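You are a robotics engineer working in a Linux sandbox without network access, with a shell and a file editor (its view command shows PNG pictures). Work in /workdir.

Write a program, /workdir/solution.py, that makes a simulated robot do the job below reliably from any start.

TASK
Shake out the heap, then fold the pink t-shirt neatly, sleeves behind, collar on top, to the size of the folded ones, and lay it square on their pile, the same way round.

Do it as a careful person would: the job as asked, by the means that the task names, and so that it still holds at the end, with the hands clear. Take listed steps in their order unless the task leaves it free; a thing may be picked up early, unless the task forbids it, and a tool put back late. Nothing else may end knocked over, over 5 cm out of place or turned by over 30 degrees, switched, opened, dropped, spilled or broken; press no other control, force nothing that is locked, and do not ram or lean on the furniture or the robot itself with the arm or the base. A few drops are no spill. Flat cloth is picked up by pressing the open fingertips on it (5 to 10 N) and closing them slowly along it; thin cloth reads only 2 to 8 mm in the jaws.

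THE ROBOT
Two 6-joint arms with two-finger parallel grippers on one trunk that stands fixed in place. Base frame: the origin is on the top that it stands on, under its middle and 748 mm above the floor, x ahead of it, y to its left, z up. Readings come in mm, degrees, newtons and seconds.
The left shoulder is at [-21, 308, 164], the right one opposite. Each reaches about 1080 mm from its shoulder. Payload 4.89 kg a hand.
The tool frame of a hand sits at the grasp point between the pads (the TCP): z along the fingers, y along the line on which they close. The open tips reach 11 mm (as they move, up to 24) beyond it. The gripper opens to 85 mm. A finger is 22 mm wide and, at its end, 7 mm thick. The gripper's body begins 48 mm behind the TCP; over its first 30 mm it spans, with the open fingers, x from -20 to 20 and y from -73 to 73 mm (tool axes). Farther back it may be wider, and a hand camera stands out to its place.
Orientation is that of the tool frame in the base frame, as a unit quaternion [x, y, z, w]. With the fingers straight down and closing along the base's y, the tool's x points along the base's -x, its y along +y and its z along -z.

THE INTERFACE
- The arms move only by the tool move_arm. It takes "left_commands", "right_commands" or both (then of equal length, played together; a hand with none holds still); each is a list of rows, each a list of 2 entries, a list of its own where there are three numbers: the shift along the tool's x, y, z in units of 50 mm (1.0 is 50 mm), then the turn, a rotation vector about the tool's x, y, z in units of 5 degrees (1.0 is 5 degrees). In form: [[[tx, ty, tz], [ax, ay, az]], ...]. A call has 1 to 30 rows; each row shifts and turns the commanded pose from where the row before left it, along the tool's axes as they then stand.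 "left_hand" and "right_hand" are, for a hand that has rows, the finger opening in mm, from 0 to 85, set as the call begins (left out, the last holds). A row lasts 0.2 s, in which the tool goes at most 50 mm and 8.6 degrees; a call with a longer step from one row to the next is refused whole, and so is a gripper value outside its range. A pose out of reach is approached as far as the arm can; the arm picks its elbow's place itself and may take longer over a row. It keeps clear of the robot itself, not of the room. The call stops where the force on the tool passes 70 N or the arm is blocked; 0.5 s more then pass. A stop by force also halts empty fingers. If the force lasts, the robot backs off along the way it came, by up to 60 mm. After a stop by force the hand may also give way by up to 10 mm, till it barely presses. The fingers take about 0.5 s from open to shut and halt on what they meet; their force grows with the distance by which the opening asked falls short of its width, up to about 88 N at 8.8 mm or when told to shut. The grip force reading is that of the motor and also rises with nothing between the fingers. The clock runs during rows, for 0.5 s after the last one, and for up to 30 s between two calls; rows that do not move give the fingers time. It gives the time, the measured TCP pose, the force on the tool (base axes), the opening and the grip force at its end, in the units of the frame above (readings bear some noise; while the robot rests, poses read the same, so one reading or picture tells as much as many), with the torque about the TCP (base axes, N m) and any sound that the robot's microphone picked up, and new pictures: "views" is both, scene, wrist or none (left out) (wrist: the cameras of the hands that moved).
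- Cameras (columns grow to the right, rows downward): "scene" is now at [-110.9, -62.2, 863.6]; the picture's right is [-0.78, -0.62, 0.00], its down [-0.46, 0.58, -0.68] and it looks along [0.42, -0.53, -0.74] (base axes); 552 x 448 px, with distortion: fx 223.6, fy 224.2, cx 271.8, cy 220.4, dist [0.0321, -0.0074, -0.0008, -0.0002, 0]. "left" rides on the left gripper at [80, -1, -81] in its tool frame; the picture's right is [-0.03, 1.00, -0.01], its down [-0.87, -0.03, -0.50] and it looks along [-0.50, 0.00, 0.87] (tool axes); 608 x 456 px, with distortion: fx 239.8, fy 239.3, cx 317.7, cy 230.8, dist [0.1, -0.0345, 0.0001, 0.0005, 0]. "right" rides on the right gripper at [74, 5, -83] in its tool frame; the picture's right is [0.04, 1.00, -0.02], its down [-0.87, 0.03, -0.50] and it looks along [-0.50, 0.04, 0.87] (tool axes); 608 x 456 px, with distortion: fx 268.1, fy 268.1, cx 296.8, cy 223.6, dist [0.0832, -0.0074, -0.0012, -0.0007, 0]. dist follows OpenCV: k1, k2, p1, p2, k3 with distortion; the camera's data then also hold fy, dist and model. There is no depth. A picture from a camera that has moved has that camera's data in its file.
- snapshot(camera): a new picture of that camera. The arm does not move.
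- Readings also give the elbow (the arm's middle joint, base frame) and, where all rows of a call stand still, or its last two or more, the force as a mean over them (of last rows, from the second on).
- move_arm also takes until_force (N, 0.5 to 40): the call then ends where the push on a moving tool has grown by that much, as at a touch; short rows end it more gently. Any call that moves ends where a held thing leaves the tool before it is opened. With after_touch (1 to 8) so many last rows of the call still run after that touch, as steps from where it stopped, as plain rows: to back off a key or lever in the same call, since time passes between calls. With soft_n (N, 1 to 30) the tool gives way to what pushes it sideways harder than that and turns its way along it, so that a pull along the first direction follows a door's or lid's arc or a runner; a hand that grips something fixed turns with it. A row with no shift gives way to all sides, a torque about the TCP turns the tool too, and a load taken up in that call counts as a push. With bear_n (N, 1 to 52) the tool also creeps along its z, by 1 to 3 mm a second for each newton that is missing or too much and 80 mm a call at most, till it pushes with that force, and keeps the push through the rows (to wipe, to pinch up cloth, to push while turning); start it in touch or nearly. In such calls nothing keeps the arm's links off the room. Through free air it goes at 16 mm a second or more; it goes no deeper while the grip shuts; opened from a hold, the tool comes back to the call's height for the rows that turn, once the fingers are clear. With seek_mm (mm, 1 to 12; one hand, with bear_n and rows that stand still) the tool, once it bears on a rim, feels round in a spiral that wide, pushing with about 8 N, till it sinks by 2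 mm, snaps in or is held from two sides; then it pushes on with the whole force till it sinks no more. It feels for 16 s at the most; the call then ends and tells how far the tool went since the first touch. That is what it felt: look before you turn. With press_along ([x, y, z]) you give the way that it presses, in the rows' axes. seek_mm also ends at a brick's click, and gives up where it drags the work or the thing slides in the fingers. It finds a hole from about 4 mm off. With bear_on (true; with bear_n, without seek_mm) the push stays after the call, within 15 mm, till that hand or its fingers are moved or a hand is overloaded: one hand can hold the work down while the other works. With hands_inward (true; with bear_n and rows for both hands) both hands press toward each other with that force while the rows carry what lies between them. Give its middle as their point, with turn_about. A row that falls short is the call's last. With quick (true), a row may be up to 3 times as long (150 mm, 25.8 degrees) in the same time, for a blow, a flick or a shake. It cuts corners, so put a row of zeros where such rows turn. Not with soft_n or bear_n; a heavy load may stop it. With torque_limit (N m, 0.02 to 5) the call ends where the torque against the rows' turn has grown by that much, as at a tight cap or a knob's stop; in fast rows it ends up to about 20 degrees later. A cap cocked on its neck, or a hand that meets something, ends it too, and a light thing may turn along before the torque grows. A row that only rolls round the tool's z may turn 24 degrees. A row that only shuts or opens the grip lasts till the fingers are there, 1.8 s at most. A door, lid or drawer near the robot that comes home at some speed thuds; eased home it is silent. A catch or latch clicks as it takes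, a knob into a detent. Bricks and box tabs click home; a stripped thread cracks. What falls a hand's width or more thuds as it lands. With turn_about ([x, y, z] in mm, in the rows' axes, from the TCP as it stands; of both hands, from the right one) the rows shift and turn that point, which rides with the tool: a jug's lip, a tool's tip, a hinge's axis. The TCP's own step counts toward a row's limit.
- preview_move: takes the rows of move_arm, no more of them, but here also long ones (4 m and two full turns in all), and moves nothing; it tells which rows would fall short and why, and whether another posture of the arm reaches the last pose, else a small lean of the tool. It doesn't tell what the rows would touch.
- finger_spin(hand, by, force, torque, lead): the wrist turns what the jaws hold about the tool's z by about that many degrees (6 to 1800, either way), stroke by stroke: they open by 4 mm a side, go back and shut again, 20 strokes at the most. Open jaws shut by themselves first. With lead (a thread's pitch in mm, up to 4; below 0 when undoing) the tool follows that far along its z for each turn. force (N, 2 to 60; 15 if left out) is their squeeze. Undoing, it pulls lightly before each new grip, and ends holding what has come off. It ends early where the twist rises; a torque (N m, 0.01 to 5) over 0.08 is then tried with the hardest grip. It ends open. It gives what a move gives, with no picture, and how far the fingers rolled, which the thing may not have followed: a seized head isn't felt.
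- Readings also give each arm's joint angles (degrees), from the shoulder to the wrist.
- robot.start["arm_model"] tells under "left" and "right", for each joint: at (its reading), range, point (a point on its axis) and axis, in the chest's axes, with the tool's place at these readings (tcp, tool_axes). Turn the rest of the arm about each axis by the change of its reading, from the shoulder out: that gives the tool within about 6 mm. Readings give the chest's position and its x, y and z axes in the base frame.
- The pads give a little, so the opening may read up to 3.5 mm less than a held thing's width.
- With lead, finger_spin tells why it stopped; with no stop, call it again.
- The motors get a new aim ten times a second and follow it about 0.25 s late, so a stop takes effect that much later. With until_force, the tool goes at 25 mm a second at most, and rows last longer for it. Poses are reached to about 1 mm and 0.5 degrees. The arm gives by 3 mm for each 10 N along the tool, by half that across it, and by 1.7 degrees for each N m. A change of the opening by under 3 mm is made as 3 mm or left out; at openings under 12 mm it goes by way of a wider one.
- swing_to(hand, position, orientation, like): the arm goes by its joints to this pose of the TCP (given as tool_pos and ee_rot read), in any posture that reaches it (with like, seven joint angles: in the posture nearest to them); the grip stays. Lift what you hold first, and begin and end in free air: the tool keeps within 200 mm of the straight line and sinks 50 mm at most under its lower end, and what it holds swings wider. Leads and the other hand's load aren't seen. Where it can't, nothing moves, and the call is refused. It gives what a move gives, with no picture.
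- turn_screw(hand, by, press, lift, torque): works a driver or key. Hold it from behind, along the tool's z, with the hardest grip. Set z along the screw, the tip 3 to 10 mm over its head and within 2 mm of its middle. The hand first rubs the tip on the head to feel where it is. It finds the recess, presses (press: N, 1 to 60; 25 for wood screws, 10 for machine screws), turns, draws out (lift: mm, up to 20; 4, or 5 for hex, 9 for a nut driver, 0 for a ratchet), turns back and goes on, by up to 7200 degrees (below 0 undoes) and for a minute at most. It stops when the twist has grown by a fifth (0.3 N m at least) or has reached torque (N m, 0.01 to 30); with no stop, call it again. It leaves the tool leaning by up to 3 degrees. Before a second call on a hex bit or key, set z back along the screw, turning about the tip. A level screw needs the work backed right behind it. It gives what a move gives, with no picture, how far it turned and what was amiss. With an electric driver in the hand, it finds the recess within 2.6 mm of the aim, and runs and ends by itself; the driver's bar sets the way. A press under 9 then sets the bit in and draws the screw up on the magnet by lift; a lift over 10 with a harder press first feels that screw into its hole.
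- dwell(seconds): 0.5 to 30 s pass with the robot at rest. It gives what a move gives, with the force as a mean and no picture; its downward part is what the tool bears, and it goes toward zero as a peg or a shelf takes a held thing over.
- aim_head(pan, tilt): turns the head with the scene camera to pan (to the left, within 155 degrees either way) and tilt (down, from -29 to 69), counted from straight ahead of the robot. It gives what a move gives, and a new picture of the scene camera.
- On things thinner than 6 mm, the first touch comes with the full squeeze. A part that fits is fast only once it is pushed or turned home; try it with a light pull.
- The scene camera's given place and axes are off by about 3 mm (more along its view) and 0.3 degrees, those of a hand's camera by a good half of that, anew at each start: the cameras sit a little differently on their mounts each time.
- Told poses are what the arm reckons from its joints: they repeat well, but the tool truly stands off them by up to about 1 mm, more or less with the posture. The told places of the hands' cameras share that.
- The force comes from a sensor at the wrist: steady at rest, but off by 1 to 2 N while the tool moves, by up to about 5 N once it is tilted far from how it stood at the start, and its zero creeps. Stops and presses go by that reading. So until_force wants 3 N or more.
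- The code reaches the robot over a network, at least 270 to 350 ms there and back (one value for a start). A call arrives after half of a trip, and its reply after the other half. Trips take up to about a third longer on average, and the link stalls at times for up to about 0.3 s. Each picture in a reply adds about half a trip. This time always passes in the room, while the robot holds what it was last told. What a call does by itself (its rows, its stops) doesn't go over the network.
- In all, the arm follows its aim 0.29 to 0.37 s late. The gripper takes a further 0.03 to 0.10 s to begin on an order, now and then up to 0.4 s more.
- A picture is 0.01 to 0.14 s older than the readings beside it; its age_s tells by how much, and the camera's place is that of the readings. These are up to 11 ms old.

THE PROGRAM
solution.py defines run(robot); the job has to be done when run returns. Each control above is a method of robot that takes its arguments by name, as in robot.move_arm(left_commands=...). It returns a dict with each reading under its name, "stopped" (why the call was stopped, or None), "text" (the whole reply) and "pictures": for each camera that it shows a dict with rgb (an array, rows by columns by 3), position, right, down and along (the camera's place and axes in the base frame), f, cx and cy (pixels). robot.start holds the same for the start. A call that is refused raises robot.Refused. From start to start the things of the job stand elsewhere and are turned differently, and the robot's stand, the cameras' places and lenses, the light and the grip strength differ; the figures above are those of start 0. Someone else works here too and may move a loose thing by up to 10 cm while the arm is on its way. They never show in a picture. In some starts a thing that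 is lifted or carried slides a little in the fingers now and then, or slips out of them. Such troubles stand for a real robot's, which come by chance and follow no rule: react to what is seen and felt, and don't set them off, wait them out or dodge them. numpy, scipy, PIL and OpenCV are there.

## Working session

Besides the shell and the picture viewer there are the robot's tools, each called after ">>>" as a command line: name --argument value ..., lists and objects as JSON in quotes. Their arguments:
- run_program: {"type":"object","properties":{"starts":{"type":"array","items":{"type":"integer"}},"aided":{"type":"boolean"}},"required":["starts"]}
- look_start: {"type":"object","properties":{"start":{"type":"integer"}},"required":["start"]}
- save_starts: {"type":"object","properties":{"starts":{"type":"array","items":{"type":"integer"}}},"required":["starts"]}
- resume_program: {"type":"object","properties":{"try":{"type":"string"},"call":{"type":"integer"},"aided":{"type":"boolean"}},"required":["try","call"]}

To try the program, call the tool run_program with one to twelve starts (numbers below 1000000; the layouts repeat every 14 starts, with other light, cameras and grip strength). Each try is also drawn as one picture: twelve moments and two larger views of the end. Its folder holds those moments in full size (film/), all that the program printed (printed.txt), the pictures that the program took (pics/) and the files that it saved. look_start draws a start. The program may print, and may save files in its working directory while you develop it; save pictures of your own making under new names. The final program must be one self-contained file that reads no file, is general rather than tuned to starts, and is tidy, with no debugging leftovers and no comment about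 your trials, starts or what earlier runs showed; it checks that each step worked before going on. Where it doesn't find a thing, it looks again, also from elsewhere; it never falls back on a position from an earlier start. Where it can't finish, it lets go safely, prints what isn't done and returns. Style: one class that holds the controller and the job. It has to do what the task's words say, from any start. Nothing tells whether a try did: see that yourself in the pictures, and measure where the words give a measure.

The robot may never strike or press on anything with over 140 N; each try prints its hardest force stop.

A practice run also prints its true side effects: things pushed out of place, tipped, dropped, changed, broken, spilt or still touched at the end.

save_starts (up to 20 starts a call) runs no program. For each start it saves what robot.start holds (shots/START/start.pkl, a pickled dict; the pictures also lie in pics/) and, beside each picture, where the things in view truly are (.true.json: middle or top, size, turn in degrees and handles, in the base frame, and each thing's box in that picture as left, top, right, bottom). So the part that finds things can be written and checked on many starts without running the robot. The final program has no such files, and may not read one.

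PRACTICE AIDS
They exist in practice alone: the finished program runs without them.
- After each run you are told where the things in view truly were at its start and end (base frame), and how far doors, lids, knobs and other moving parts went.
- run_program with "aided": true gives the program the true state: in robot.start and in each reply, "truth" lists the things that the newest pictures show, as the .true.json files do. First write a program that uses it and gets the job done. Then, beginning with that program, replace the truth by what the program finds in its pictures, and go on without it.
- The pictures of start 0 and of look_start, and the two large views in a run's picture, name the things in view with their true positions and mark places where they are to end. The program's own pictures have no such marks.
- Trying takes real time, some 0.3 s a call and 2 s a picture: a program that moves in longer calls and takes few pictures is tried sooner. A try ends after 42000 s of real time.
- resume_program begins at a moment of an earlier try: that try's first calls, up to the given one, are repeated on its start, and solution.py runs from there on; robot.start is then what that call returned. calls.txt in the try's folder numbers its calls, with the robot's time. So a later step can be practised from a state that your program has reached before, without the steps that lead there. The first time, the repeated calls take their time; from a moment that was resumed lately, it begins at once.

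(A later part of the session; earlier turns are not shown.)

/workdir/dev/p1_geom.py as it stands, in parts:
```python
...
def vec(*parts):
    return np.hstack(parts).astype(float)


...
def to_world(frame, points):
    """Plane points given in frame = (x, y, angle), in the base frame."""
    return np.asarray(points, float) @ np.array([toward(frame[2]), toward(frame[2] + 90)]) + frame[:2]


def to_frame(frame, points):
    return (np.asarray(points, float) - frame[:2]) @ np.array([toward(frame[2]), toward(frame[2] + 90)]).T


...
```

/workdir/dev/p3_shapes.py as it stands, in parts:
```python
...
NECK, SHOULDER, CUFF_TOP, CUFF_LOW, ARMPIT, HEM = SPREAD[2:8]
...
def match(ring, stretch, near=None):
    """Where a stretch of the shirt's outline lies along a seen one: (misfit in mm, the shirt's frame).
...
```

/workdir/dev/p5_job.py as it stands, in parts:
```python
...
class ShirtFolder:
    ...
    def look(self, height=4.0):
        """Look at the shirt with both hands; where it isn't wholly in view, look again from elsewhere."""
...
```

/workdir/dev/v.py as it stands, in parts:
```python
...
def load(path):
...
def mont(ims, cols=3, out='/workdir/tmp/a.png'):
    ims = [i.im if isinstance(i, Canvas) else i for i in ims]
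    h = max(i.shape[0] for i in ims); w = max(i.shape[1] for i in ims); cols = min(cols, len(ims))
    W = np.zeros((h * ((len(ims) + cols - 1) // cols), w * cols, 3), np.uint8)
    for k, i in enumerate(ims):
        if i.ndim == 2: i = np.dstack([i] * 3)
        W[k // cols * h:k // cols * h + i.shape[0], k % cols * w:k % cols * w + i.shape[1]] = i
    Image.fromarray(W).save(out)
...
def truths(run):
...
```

View /workdir/tmp/a.png

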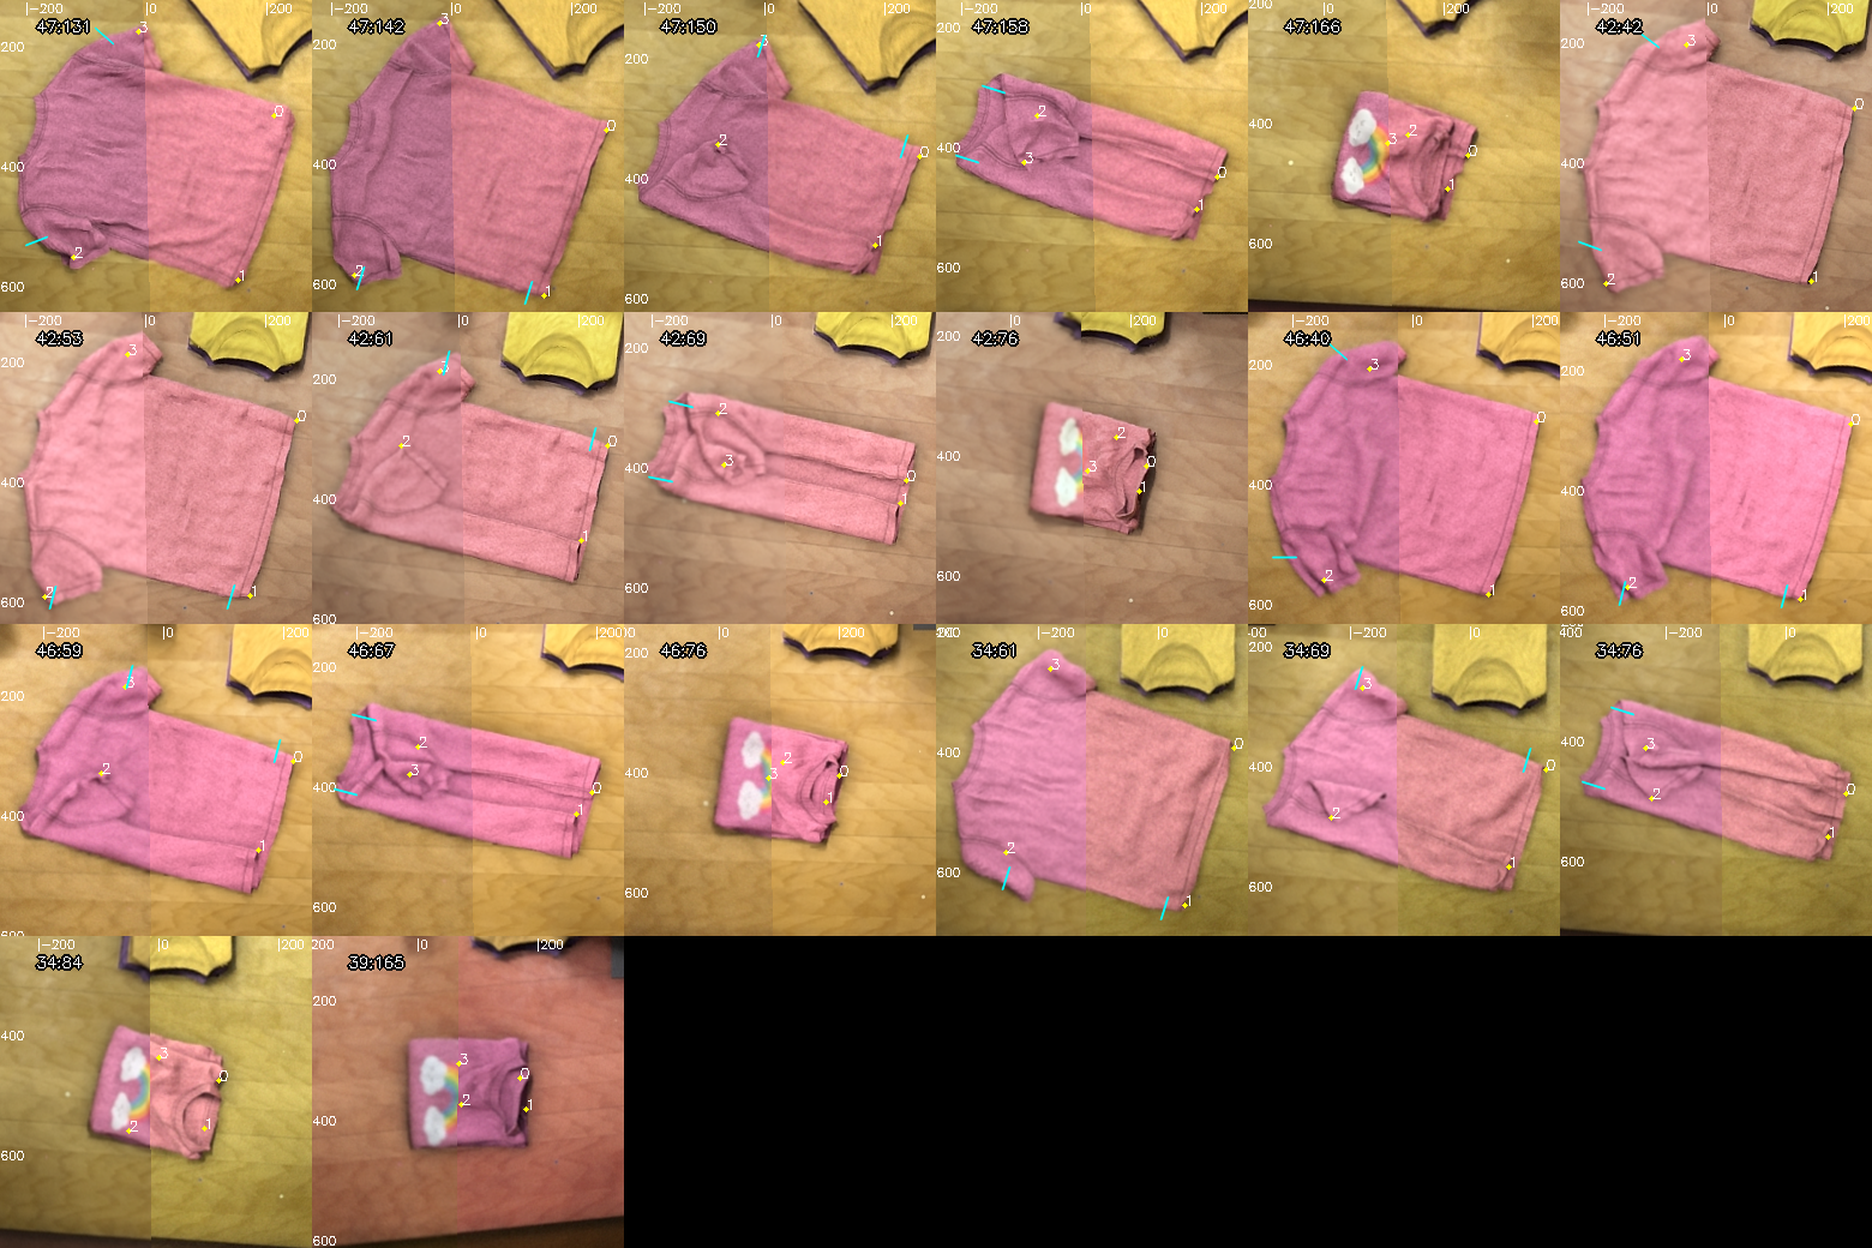

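```bash
cd /workdir/dev && cat hm.py | head -40; python3 hm.py '017_start3[4568]' '017_start4[237]' '016_start33'
```

```text
"""hm.py glob: stereo height maps of the pile's top at the end (first: the yellow one)"""
from v import *
def hmap(d,z0,z1,frame=None,xs=(-235,20),ys=(-120,120),mm=1.0,win=7):
    f=d['state']['pile']['frame'] if frame is None else frame
    G=to_world(f,np.stack(np.meshgrid(np.arange(*xs,mm),np.arange(*ys,mm),indexing='ij'),-1)); zs=np.arange(z0,z1,1.5); C=[]
    gs=[np.log(p['rgb'].astype(np.float32).mean(2)+8) for p in d['pics']]
    for z in zs:
        w=[]
        for p,g in zip(d['pics'],gs):
            u,v,s=project(p,np.dstack([G,np.full(G.shape[:2],z+d['state']['floor'])])); a=cv2.remap(g,u,v,cv2.INTER_CUBIC)
            a=cv2.GaussianBlur(a,(0,0),1.0)-cv2.GaussianBlur(a,(0,0),5); w.append(a/np.sqrt(cv2.GaussianBlur(a*a,(0,0),4)+1e-5))
        C.append(cv2.GaussianBlur(w[0]*w[1],(0,0),win))
    H=zs[np.argmax(ndimage.gaussian_filter1d(np.array(C),1,axis=0),0)]
    u,v,s=project(d['pics'][0],np.dstack([G,H+d['state']['floor']]))
    return H,cv2.remap(d['pics'][0]['rgb'],u,v,cv2.INTER_CUBIC)
def paint(H,rgb,base,name):
    im=cv2.applyColorMap(np.clip((H-base)/45*255,0,255).astype(np.uint8),cv2.COLORMAP_TURBO)[...,::-1]
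    im=np.clip(im*(0.4+0.6*rgb.mean(2,keepdims=True)/np.median(rgb.mean(2))),0,255).astype(np.uint8).copy(); cv2.putText(im,name,(3,12),0,.4,(255,255,255)); return im
if __name__=='__main__':
  ims=[]
  for r in sorted(glob.glob(f'/workdir/runs/{sys.argv[1]}')):
    fs=sorted(glob.glob(r+'/n*view.pkl'))
    if len(fs)<3: continue
    for f,base in ([(fs[0],18)] if not ims else [])+[(fs[-1],37)]:
        H,rgb=hmap(pickle.load(open(f,'rb')),base-5,base+50); h=H[35:200,50:190]-base
        print(r[-7:],base,'pct5/50/95',np.percentile(h,[5,50,95]),'sd',h.std().round(1)); ims.append(paint(H,rgb,base,r[-7:]))
  mont(ims,6)
start34 18 pct5/50/95 [10.  13.  17.5] sd 2.5
start34 37 pct5/50/95 [17.5 28.  37. ] sd 6.3
start35 37 pct5/50/95 [23.5 32.5 41.5] sd 5.3
start36 37 pct5/50/95 [20.5 32.5 38.5] sd 7.1
start38 37 pct5/50/95 [22. 31. 40.] sd 6.7
```

View /workdir/tmp/a.png

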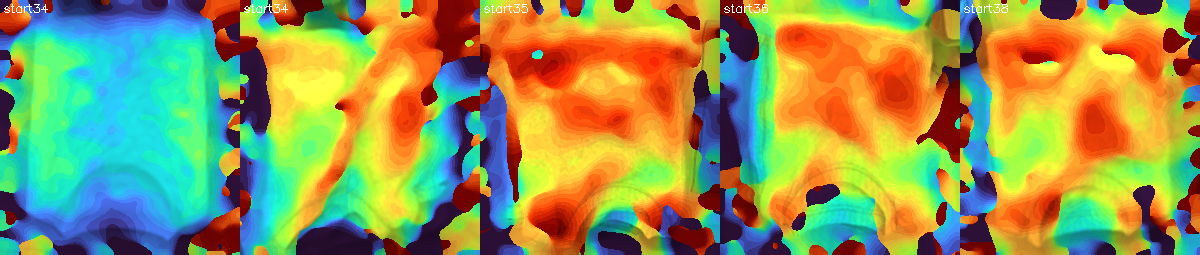

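```bash
cd /workdir/dev && cat > hr.py <<'E'
"""hr.py glob: half-fold release against the packet"""
from v import *
import re
ims=[]
for r in sorted(glob.glob(f'/workdir/runs/{sys.argv[1]}')):
    L=open(r+'/log.txt').read(); name=r.split('/')[-1]; T=truths(name)
    for n,q in re.findall(r"NOTE (\d+) strip (.*)",L):
        n=int(n); q=eval(q); f=np.array(q['frame'],float)
        hv=[x for x in sorted(glob.glob(r+'/n*hover.pkl')) if int(os.path.basename(x)[1:4])>n]
        lk=[x for x in sorted(glob.glob(r+'/n*look.pkl')) if int(os.path.basename(x)[1:4])>n+3]
        if not lk: continue
        ps=list(pickle.load(open(hv[0],'rb'))['kw']['paths'].values()); d=pickle.load(open(lk[0],'rb')); m=int(os.path.basename(lk[0])[1:4])
        lo=to_frame(f,d['kw']['cloth']['outline']); I=lambda v:np.round(v).astype(int).tolist()
        print(name[2:],n,'strip',round(q['length']),'lean',[I(to_frame(vec(0,0,f[2]+180),p[5][4:])) for p in ps],'rel x',I([to_frame(f,p[5][:2])[0] for p in ps]),'x',I([lo[:,0].min(),lo[:,0].max()]),'hem',I(to_frame(f,T[m][1][:2,:2])[:,0]),'neck',I(to_frame(f,T[n][2][:2])),I(to_frame(f,T[m][2][:2])),'z',round(T[m][2][2]-d['state']['floor']))
        if len(hv)>1 and any(f'{name}:{n}'.endswith(a) for a in sys.argv[2:]):
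            ims+=[p['rgb'] for p in pickle.load(open(hv[1],'rb'))['pics']]
if ims: mont(ims,3)
E
python3 hr.py '01[67]*' 42:69 47:158 35:55
```

```text
6_start20 57 strip 420 lean [[30, 21], [30, -10]] rel x [16, 14] x [-18, 200] hem [2, 17] neck [414, -4] [-5, -7] z 4
6_start21 49 strip 417 lean [[30, 10], [30, -10]] rel x [17, 13] x [-26, 191] hem [2, 7] neck [412, -7] [-9, -3] z 11
6_start23 79 strip 422 lean [[30, 10], [21, -5]] rel x [21, 16] x [-15, 192] hem [-8, -4] neck [418, 3] [-14, 10] z 23
6_start24 60 strip 419 lean [[30, 10], [30, -10]] rel x [20, 10] x [-18, 197] hem [-3, -1] neck [415, -1] [-8, 0] z 13
6_start25 99 strip 413 lean [[39, -5], [21, -5]] rel x [15, 15] x [-21, 195] hem [-4, 17] neck [414, 0] [-15, -2] z 3
6_start26 59 strip 421 lean [[30, 0], [25, -9]] rel x [23, 12] x [-10, 196] hem [3, 9] neck [418, 5] [-4, 1] z 13
6_start27 56 strip 420 lean [[30, 10], [21, -5]] rel x [14, 16] x [-13, 191] hem [-5, 13] neck [419, -11] [-12, -10] z 19
6_start29 54 strip 422 lean [[30, 10], [30, -10]] rel x [19, 12] x [-17, 199] hem [2, 9] neck [420, 0] [-6, -5] z 19
6_start30 56 strip 419 lean [[30, 10], [21, -5]] rel x [16, 15] x [-12, 199] hem [-5, 5] neck [412, -3] [2, -5] z 16
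6_start31 59 strip 420 lean [[30, 10], [25, -9]] rel x [17, 12] x [-11, 200] hem [1, 18] neck [410, -3] [5, 4] z 1
6_start33 61 strip 421 lean [[30, 10], [21, -5]] rel x [16, 13] x [-14, 199] hem [2, 15] neck [414, -6] [-4, -11] z 7
7_start34 76 strip 420 lean [[30, 21], [25, -9]] rel x [24, 15] x [-13, 202] hem [7, 6] neck [419, 10] [-7, 12] z 2
7_start35 55 strip 424 lean [[35, 9], [30, -10]] rel x [20, 17] x [-5, 208] hem [2, 15] neck [419, -12] [10, -17] z 12
7_start36 77 strip 425 lean [[30, -21], [30, 10]] rel x [15, 23] x [-10, 196] hem [-1, 4] neck [420, 1] [-7, 1] z 22
7_start37 57 strip 424 lean [[30, 10], [25, -9]] rel x [23, 16] x [-19, 192] hem [-10, -5] neck [422, 5] [-11, 7] z 17
7_start38 86 strip 421 lean [[30, 10], [30, -10]] rel x [22, 17] x [-12, 197] hem [-3, 8] neck [421, -2] [0, -3] z 36
7_start39 55 strip 418 lean [[2, 16], [30, -10]] rel x [21, 17] x [-15, 190] hem [-5, 3] neck [411, -3] [-1, -3] z 21
7_start39 156 strip 422 lean [[39, -5], [1, -16]] rel x [20, 18] x [-17, 196] hem [4, -10] neck [421, 6] [-7, -2] z 31
7_start39 244 strip 424 lean [[20, 0], [25, -9]] rel x [21, 18] x [-20, 193] hem [-2, -2] neck [422, -3] [-12, -6] z 18
7_start42 69 strip 418 lean [[30, 10], [25, -9]] rel x [22, 16] x [-5, 194] hem [5, 7] neck [420, 0] [-4, -4] z 41
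7_start43 55 strip 422 lean [[30, 10], [30, -10]] rel x [20, 19] x [-16, 197] hem [-4, 6] neck [417, -6] [1, -10] z 13
7_start46 67 strip 416 lean [[30, 10], [30, -10]] rel x [20, 18] x [-18, 196] hem [-4, 7] neck [411, -5] [-4, -8] z 14
7_start47 55 strip 416 lean [[30, 10], [25, -9]] rel x [21, 16] x [-3, 199] hem [-9, -1] neck [414, -1] [31, 3] z 24
7_start47 158 strip 412 lean [[30, 10], [21, -5]] rel x [22, 16] x [-19, 189] hem [-18, -5] neck [409, 4] [33, 1] z 22
```

View /workdir/tmp/a.png

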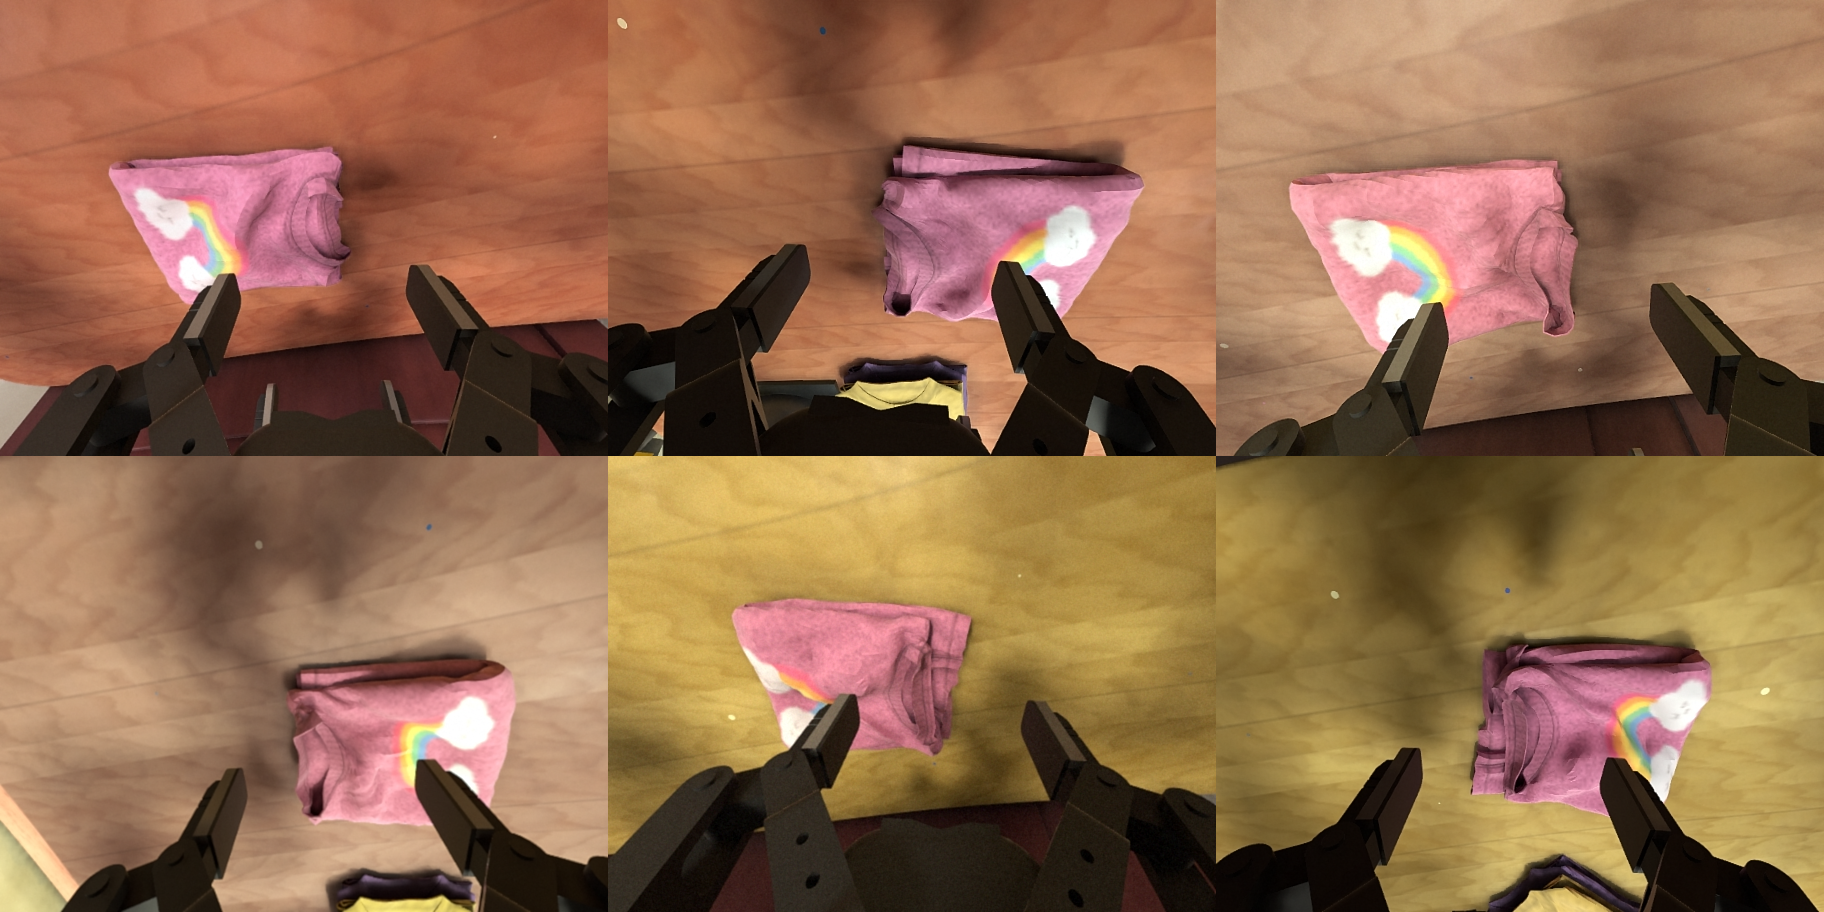

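```bash
cd /workdir/dev && MM=2.6 COLS=7 python3 lk.py 017_start39:77-142 017_start39:172-230 017_start39:264-297
```

```text
(no output)
```

View /workdir/tmp/a.png

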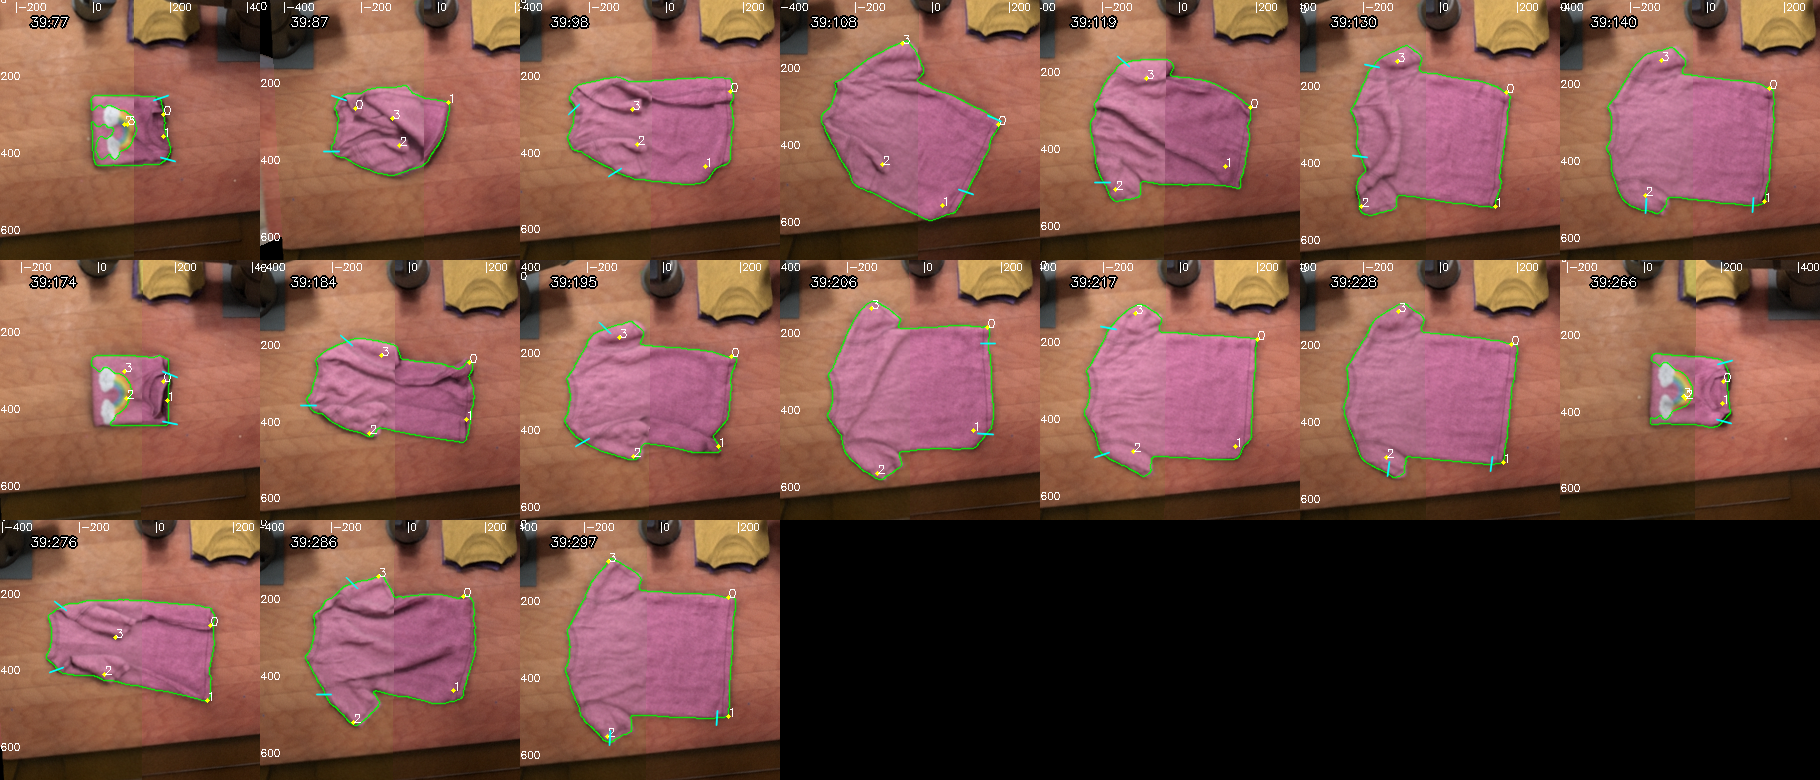

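```bash
cd /workdir/dev && cat > hm2.py <<'E'
from v import *
import re
rows=[]
for r in sorted(glob.glob('/workdir/runs/017*')):
    L=open(r+'/log.txt').read(); name=r.split('/')[-1]; T=truths(name); inf=np.inf
    for n,q in re.findall(r"NOTE (\d+) sleeve (.*)",L):
        n=int(n)
        if eval(q)['misfit']<=4.5 or n<20: continue
        ring=pickle.load(open(f'{r}/n{n:03d}_look.pkl','rb'))['kw']['cloth']['outline']; o=[]
        for side in (70,110):
            e=HEM+[side,0]; m,f=match(ring,[e,HEM,HEM*[1,-1],e*[1,-1]]); c=to_world(f,[HEM,HEM*[1,-1]]); t=T[n][1][:2,:2]
            o+=[round(m,1),round(min(np.linalg.norm(c-t,axis=1).max(),np.linalg.norm(c[::-1]-t,axis=1).max()))]
        rows.append((o,name[-2:],n))
for o in sorted(rows)[:26]: print(*o[0],*o[1:],end=' | ')
E
python3 hm2.py
```

```text
3.9 8 3.7 10 45 144 | 4.3 9 4.3 11 45 122 | 4.3 12 9.8 18 45 71 | 5.1 365 6.5 364 37 100 | 5.3 29 7.5 30 45 81 | 6.5 349 12.0 348 44 42 | 6.7 288 16.6 413 37 110 | 6.9 21 7.5 22 45 101 | 8.0 33 11.4 37 46 137 | 8.3 52 9.2 53 38 41 | 8.7 39 9.1 38 46 223 | 8.8 414 16.1 417 45 91 | 9.1 21 9.7 22 45 164 | 9.5 56 9.6 56 45 60 | 10.0 27 11.0 28 45 204 | 10.1 363 9.7 363 46 212 | 10.7 115 13.4 119 46 191 | 11.6 335 16.3 338 37 218 | 12.3 335 17.2 338 37 207 | 12.4 386 12.6 381 47 93 | 12.5 334 17.6 334 37 174 | 12.7 334 18.3 337 37 196 | 12.9 334 18.3 331 37 153 | 13.1 335 17.9 335 37 185 | 13.1 335 18.8 334 37 163 | 13.1 340 15.5 338 46 201 | 
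```

```bash
cd /workdir/dev && cat > tr.py <<'E'
"""tr.py glob: true corners at the end, in the pile's frame"""
from v import *
I=lambda v:np.round(v).astype(int).tolist()
for k,r in enumerate(sorted(glob.glob(f'/workdir/runs/{sys.argv[1]}'))):
    fs=sorted(glob.glob(r+'/n*view.pkl'))
    if len(fs)<3: continue
    d=pickle.load(open(fs[-1],'rb')); f=d['state']['pile']['frame']; d0=pickle.load(open(fs[1],'rb'))
    if k==0 and len(sys.argv)>2: print(d['truth'])
    o=[r[-7:]]
    for tag,dd,n in (('Y0',d0,'yellow'),('Y',d,'yellow'),('pu',d,'purple'),('P',d,'pink')):
        t=[t for t in dd['truth'] if n in t['name']]
        if not t: continue
        o+=[tag,I(to_frame(f,t[0]['centre'][:2]))]
        if tag in 'PY' and 'corners' in t[0]:
            c=to_frame(f,np.array(t[0]['corners'])[:,:2]); o+=[I([c[:,0].min(),c[:,0].max(),c[:,1].min(),c[:,1].max()])]
    print(*o)
E
python3 tr.py '01[67]*' 1 | cut -c1-1500
```

```text
[{'name': 'pink t-shirt', 'centre': [177.0, 57.0, 49.0], 'corners': [[295.0, 107.0, 53.0], [89.0, 134.0, 56.0], [119.0, -39.0, 47.0], [281.0, -42.0, 52.0]], 'top_z': 76.0, 'own_corners': [[273.0, 62.0, 40.0], [243.0, 51.0, 34.0], [200.0, 49.0, 56.0], [150.0, 28.0, 42.0]], 'lies_open': 0.25, 'neck': [288.0, 49.0, 34.0]}, {'name': 'folded yellow t-shirt', 'centre': [197.0, 39.0, 21.0], 'corners': [[291.0, 128.0, 27.0], [86.0, 112.0, 22.0], [79.0, -27.0, 23.0], [281.0, -59.0, 29.0]], 'top_z': 33.0}, {'name': 'folded purple t-shirt', 'centre': [203.0, 33.0, 2.0], 'corners': [[96.0, 111.0, 5.0], [83.0, -28.0, 4.0], [282.0, -68.0, 9.0], [323.0, 87.0, 8.0]], 'top_z': 12.0}]
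start20 Y0 [-104, -1] Y [-104, -1] [-220, -13, -96, 91] pu [-98, -6] P [-125, 17] [-215, -8, -81, 91]
start21 Y0 [-104, 0] Y [-104, 1] [-219, -14, -94, 92] pu [-97, -6] P [-112, 2] [-206, -16, -83, 91]
start23 Y0 [-103, -3] Y [-102, -3] [-217, -11, -97, 89] pu [-96, -8] P [-111, 2] [-209, -12, -92, 97]
start24 Y0 [-106, -1] Y [-106, -1] [-221, -15, -95, 90] pu [-99, -7] P [-110, -3] [-206, -15, -92, 85]
start25 Y0 [-105, -1] Y [-104, -1] [-220, -14, -97, 90] pu [-99, -7] P [-110, -6] [-211, -8, -104, 85]
start26 Y0 [-108, -3] Y [-108, -3] [-223, -17, -97, 88] pu [-102, -8] P [-117, 0] [-210, -24, -92, 84]
start27 Y0 [-104, 0] Y [-104, 0] [-218, -14, -94, 92] pu [-98, -5] P [-110, 1] [-207, -8, -88, 87]
start29 Y0 [-106, 0] Y [-106, 0] [-222, -16, -94, 91] pu [-101, -5] P [-111, -1] [-213, -4, -89, 77]
start30 Y0 [-105, -3] Y [-105, -3] [-220, -14, -97, 88] pu [-99, -8] P [-107, -1] [-199, -2, -91, 87]
start31 Y0 [-104, -2] Y [-102, -1] [-219, -10, -96, 89] pu [-97, -7] P [-112, 5] [-205, -6, -85, 102]
start33 Y0 [-106, 0] Y [-105, -1] [-222, -14, -95, 90] pu [-99, -6] P [-107, 0] [-205, -10, -89, 88]
start34 Y0 [-107, -1] Y [-91, -7] [-211, 16, -94, 67] pu [-100, -8] P [-109, -5] [-203, 7, -90, 86]
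start35 Y0 [-104, -2] Y [-104, -2] [-220, -15, -96, 89] pu [-99, -8] P [-104, -4] [-209, -6, -102, 76]
start36 Y0 [-103, -5] Y [-102, -5] [-218, -11, -99, 86] pu [-96, -10] P [-117, 2] [-218, -14, -82, 90]
start37 Y0 [-106, -3] Y [-105, -3] [-221, -15, -98, 87] pu [-99, -8] P [-113, 4] [-208, -8, -84, 90]
start38 Y0 [-106, 0] Y [-106, 0] [-222, -17, -94, 92] pu [-100, -6] P [-113, 0] [-208, -8, -92, 90]
start39 Y0 [-107, -2] Y [-107, -2] [-221, -18, -96, 91] pu [-101, -7] P [223, -93] [121, 323, -195, 12]
start42 Y0 [-109, -2] Y [-108, -2] [-224, -18, -96, 89] pu [-102, -8] P [-111, 3] [-210, 8, -86, 92]
start43 Y0 [-107, 1] Y [-107, 1] [-222, -17, -94, 92] pu [-101, -4] P [-117, 2] [-210, -15, -92, 89]
start46 Y0 [-110, -2] Y [-110, -2] [-226, -20, -98, 88] pu [-105, -8] P [176, -376] [110, 300, -502, -293]
start47 Y0 [-107, -4] Y [-106, -4] [-222, -15, -100, 86] pu [-100, -10] P [-117, 6] [-211, -3, -86, 93]
```

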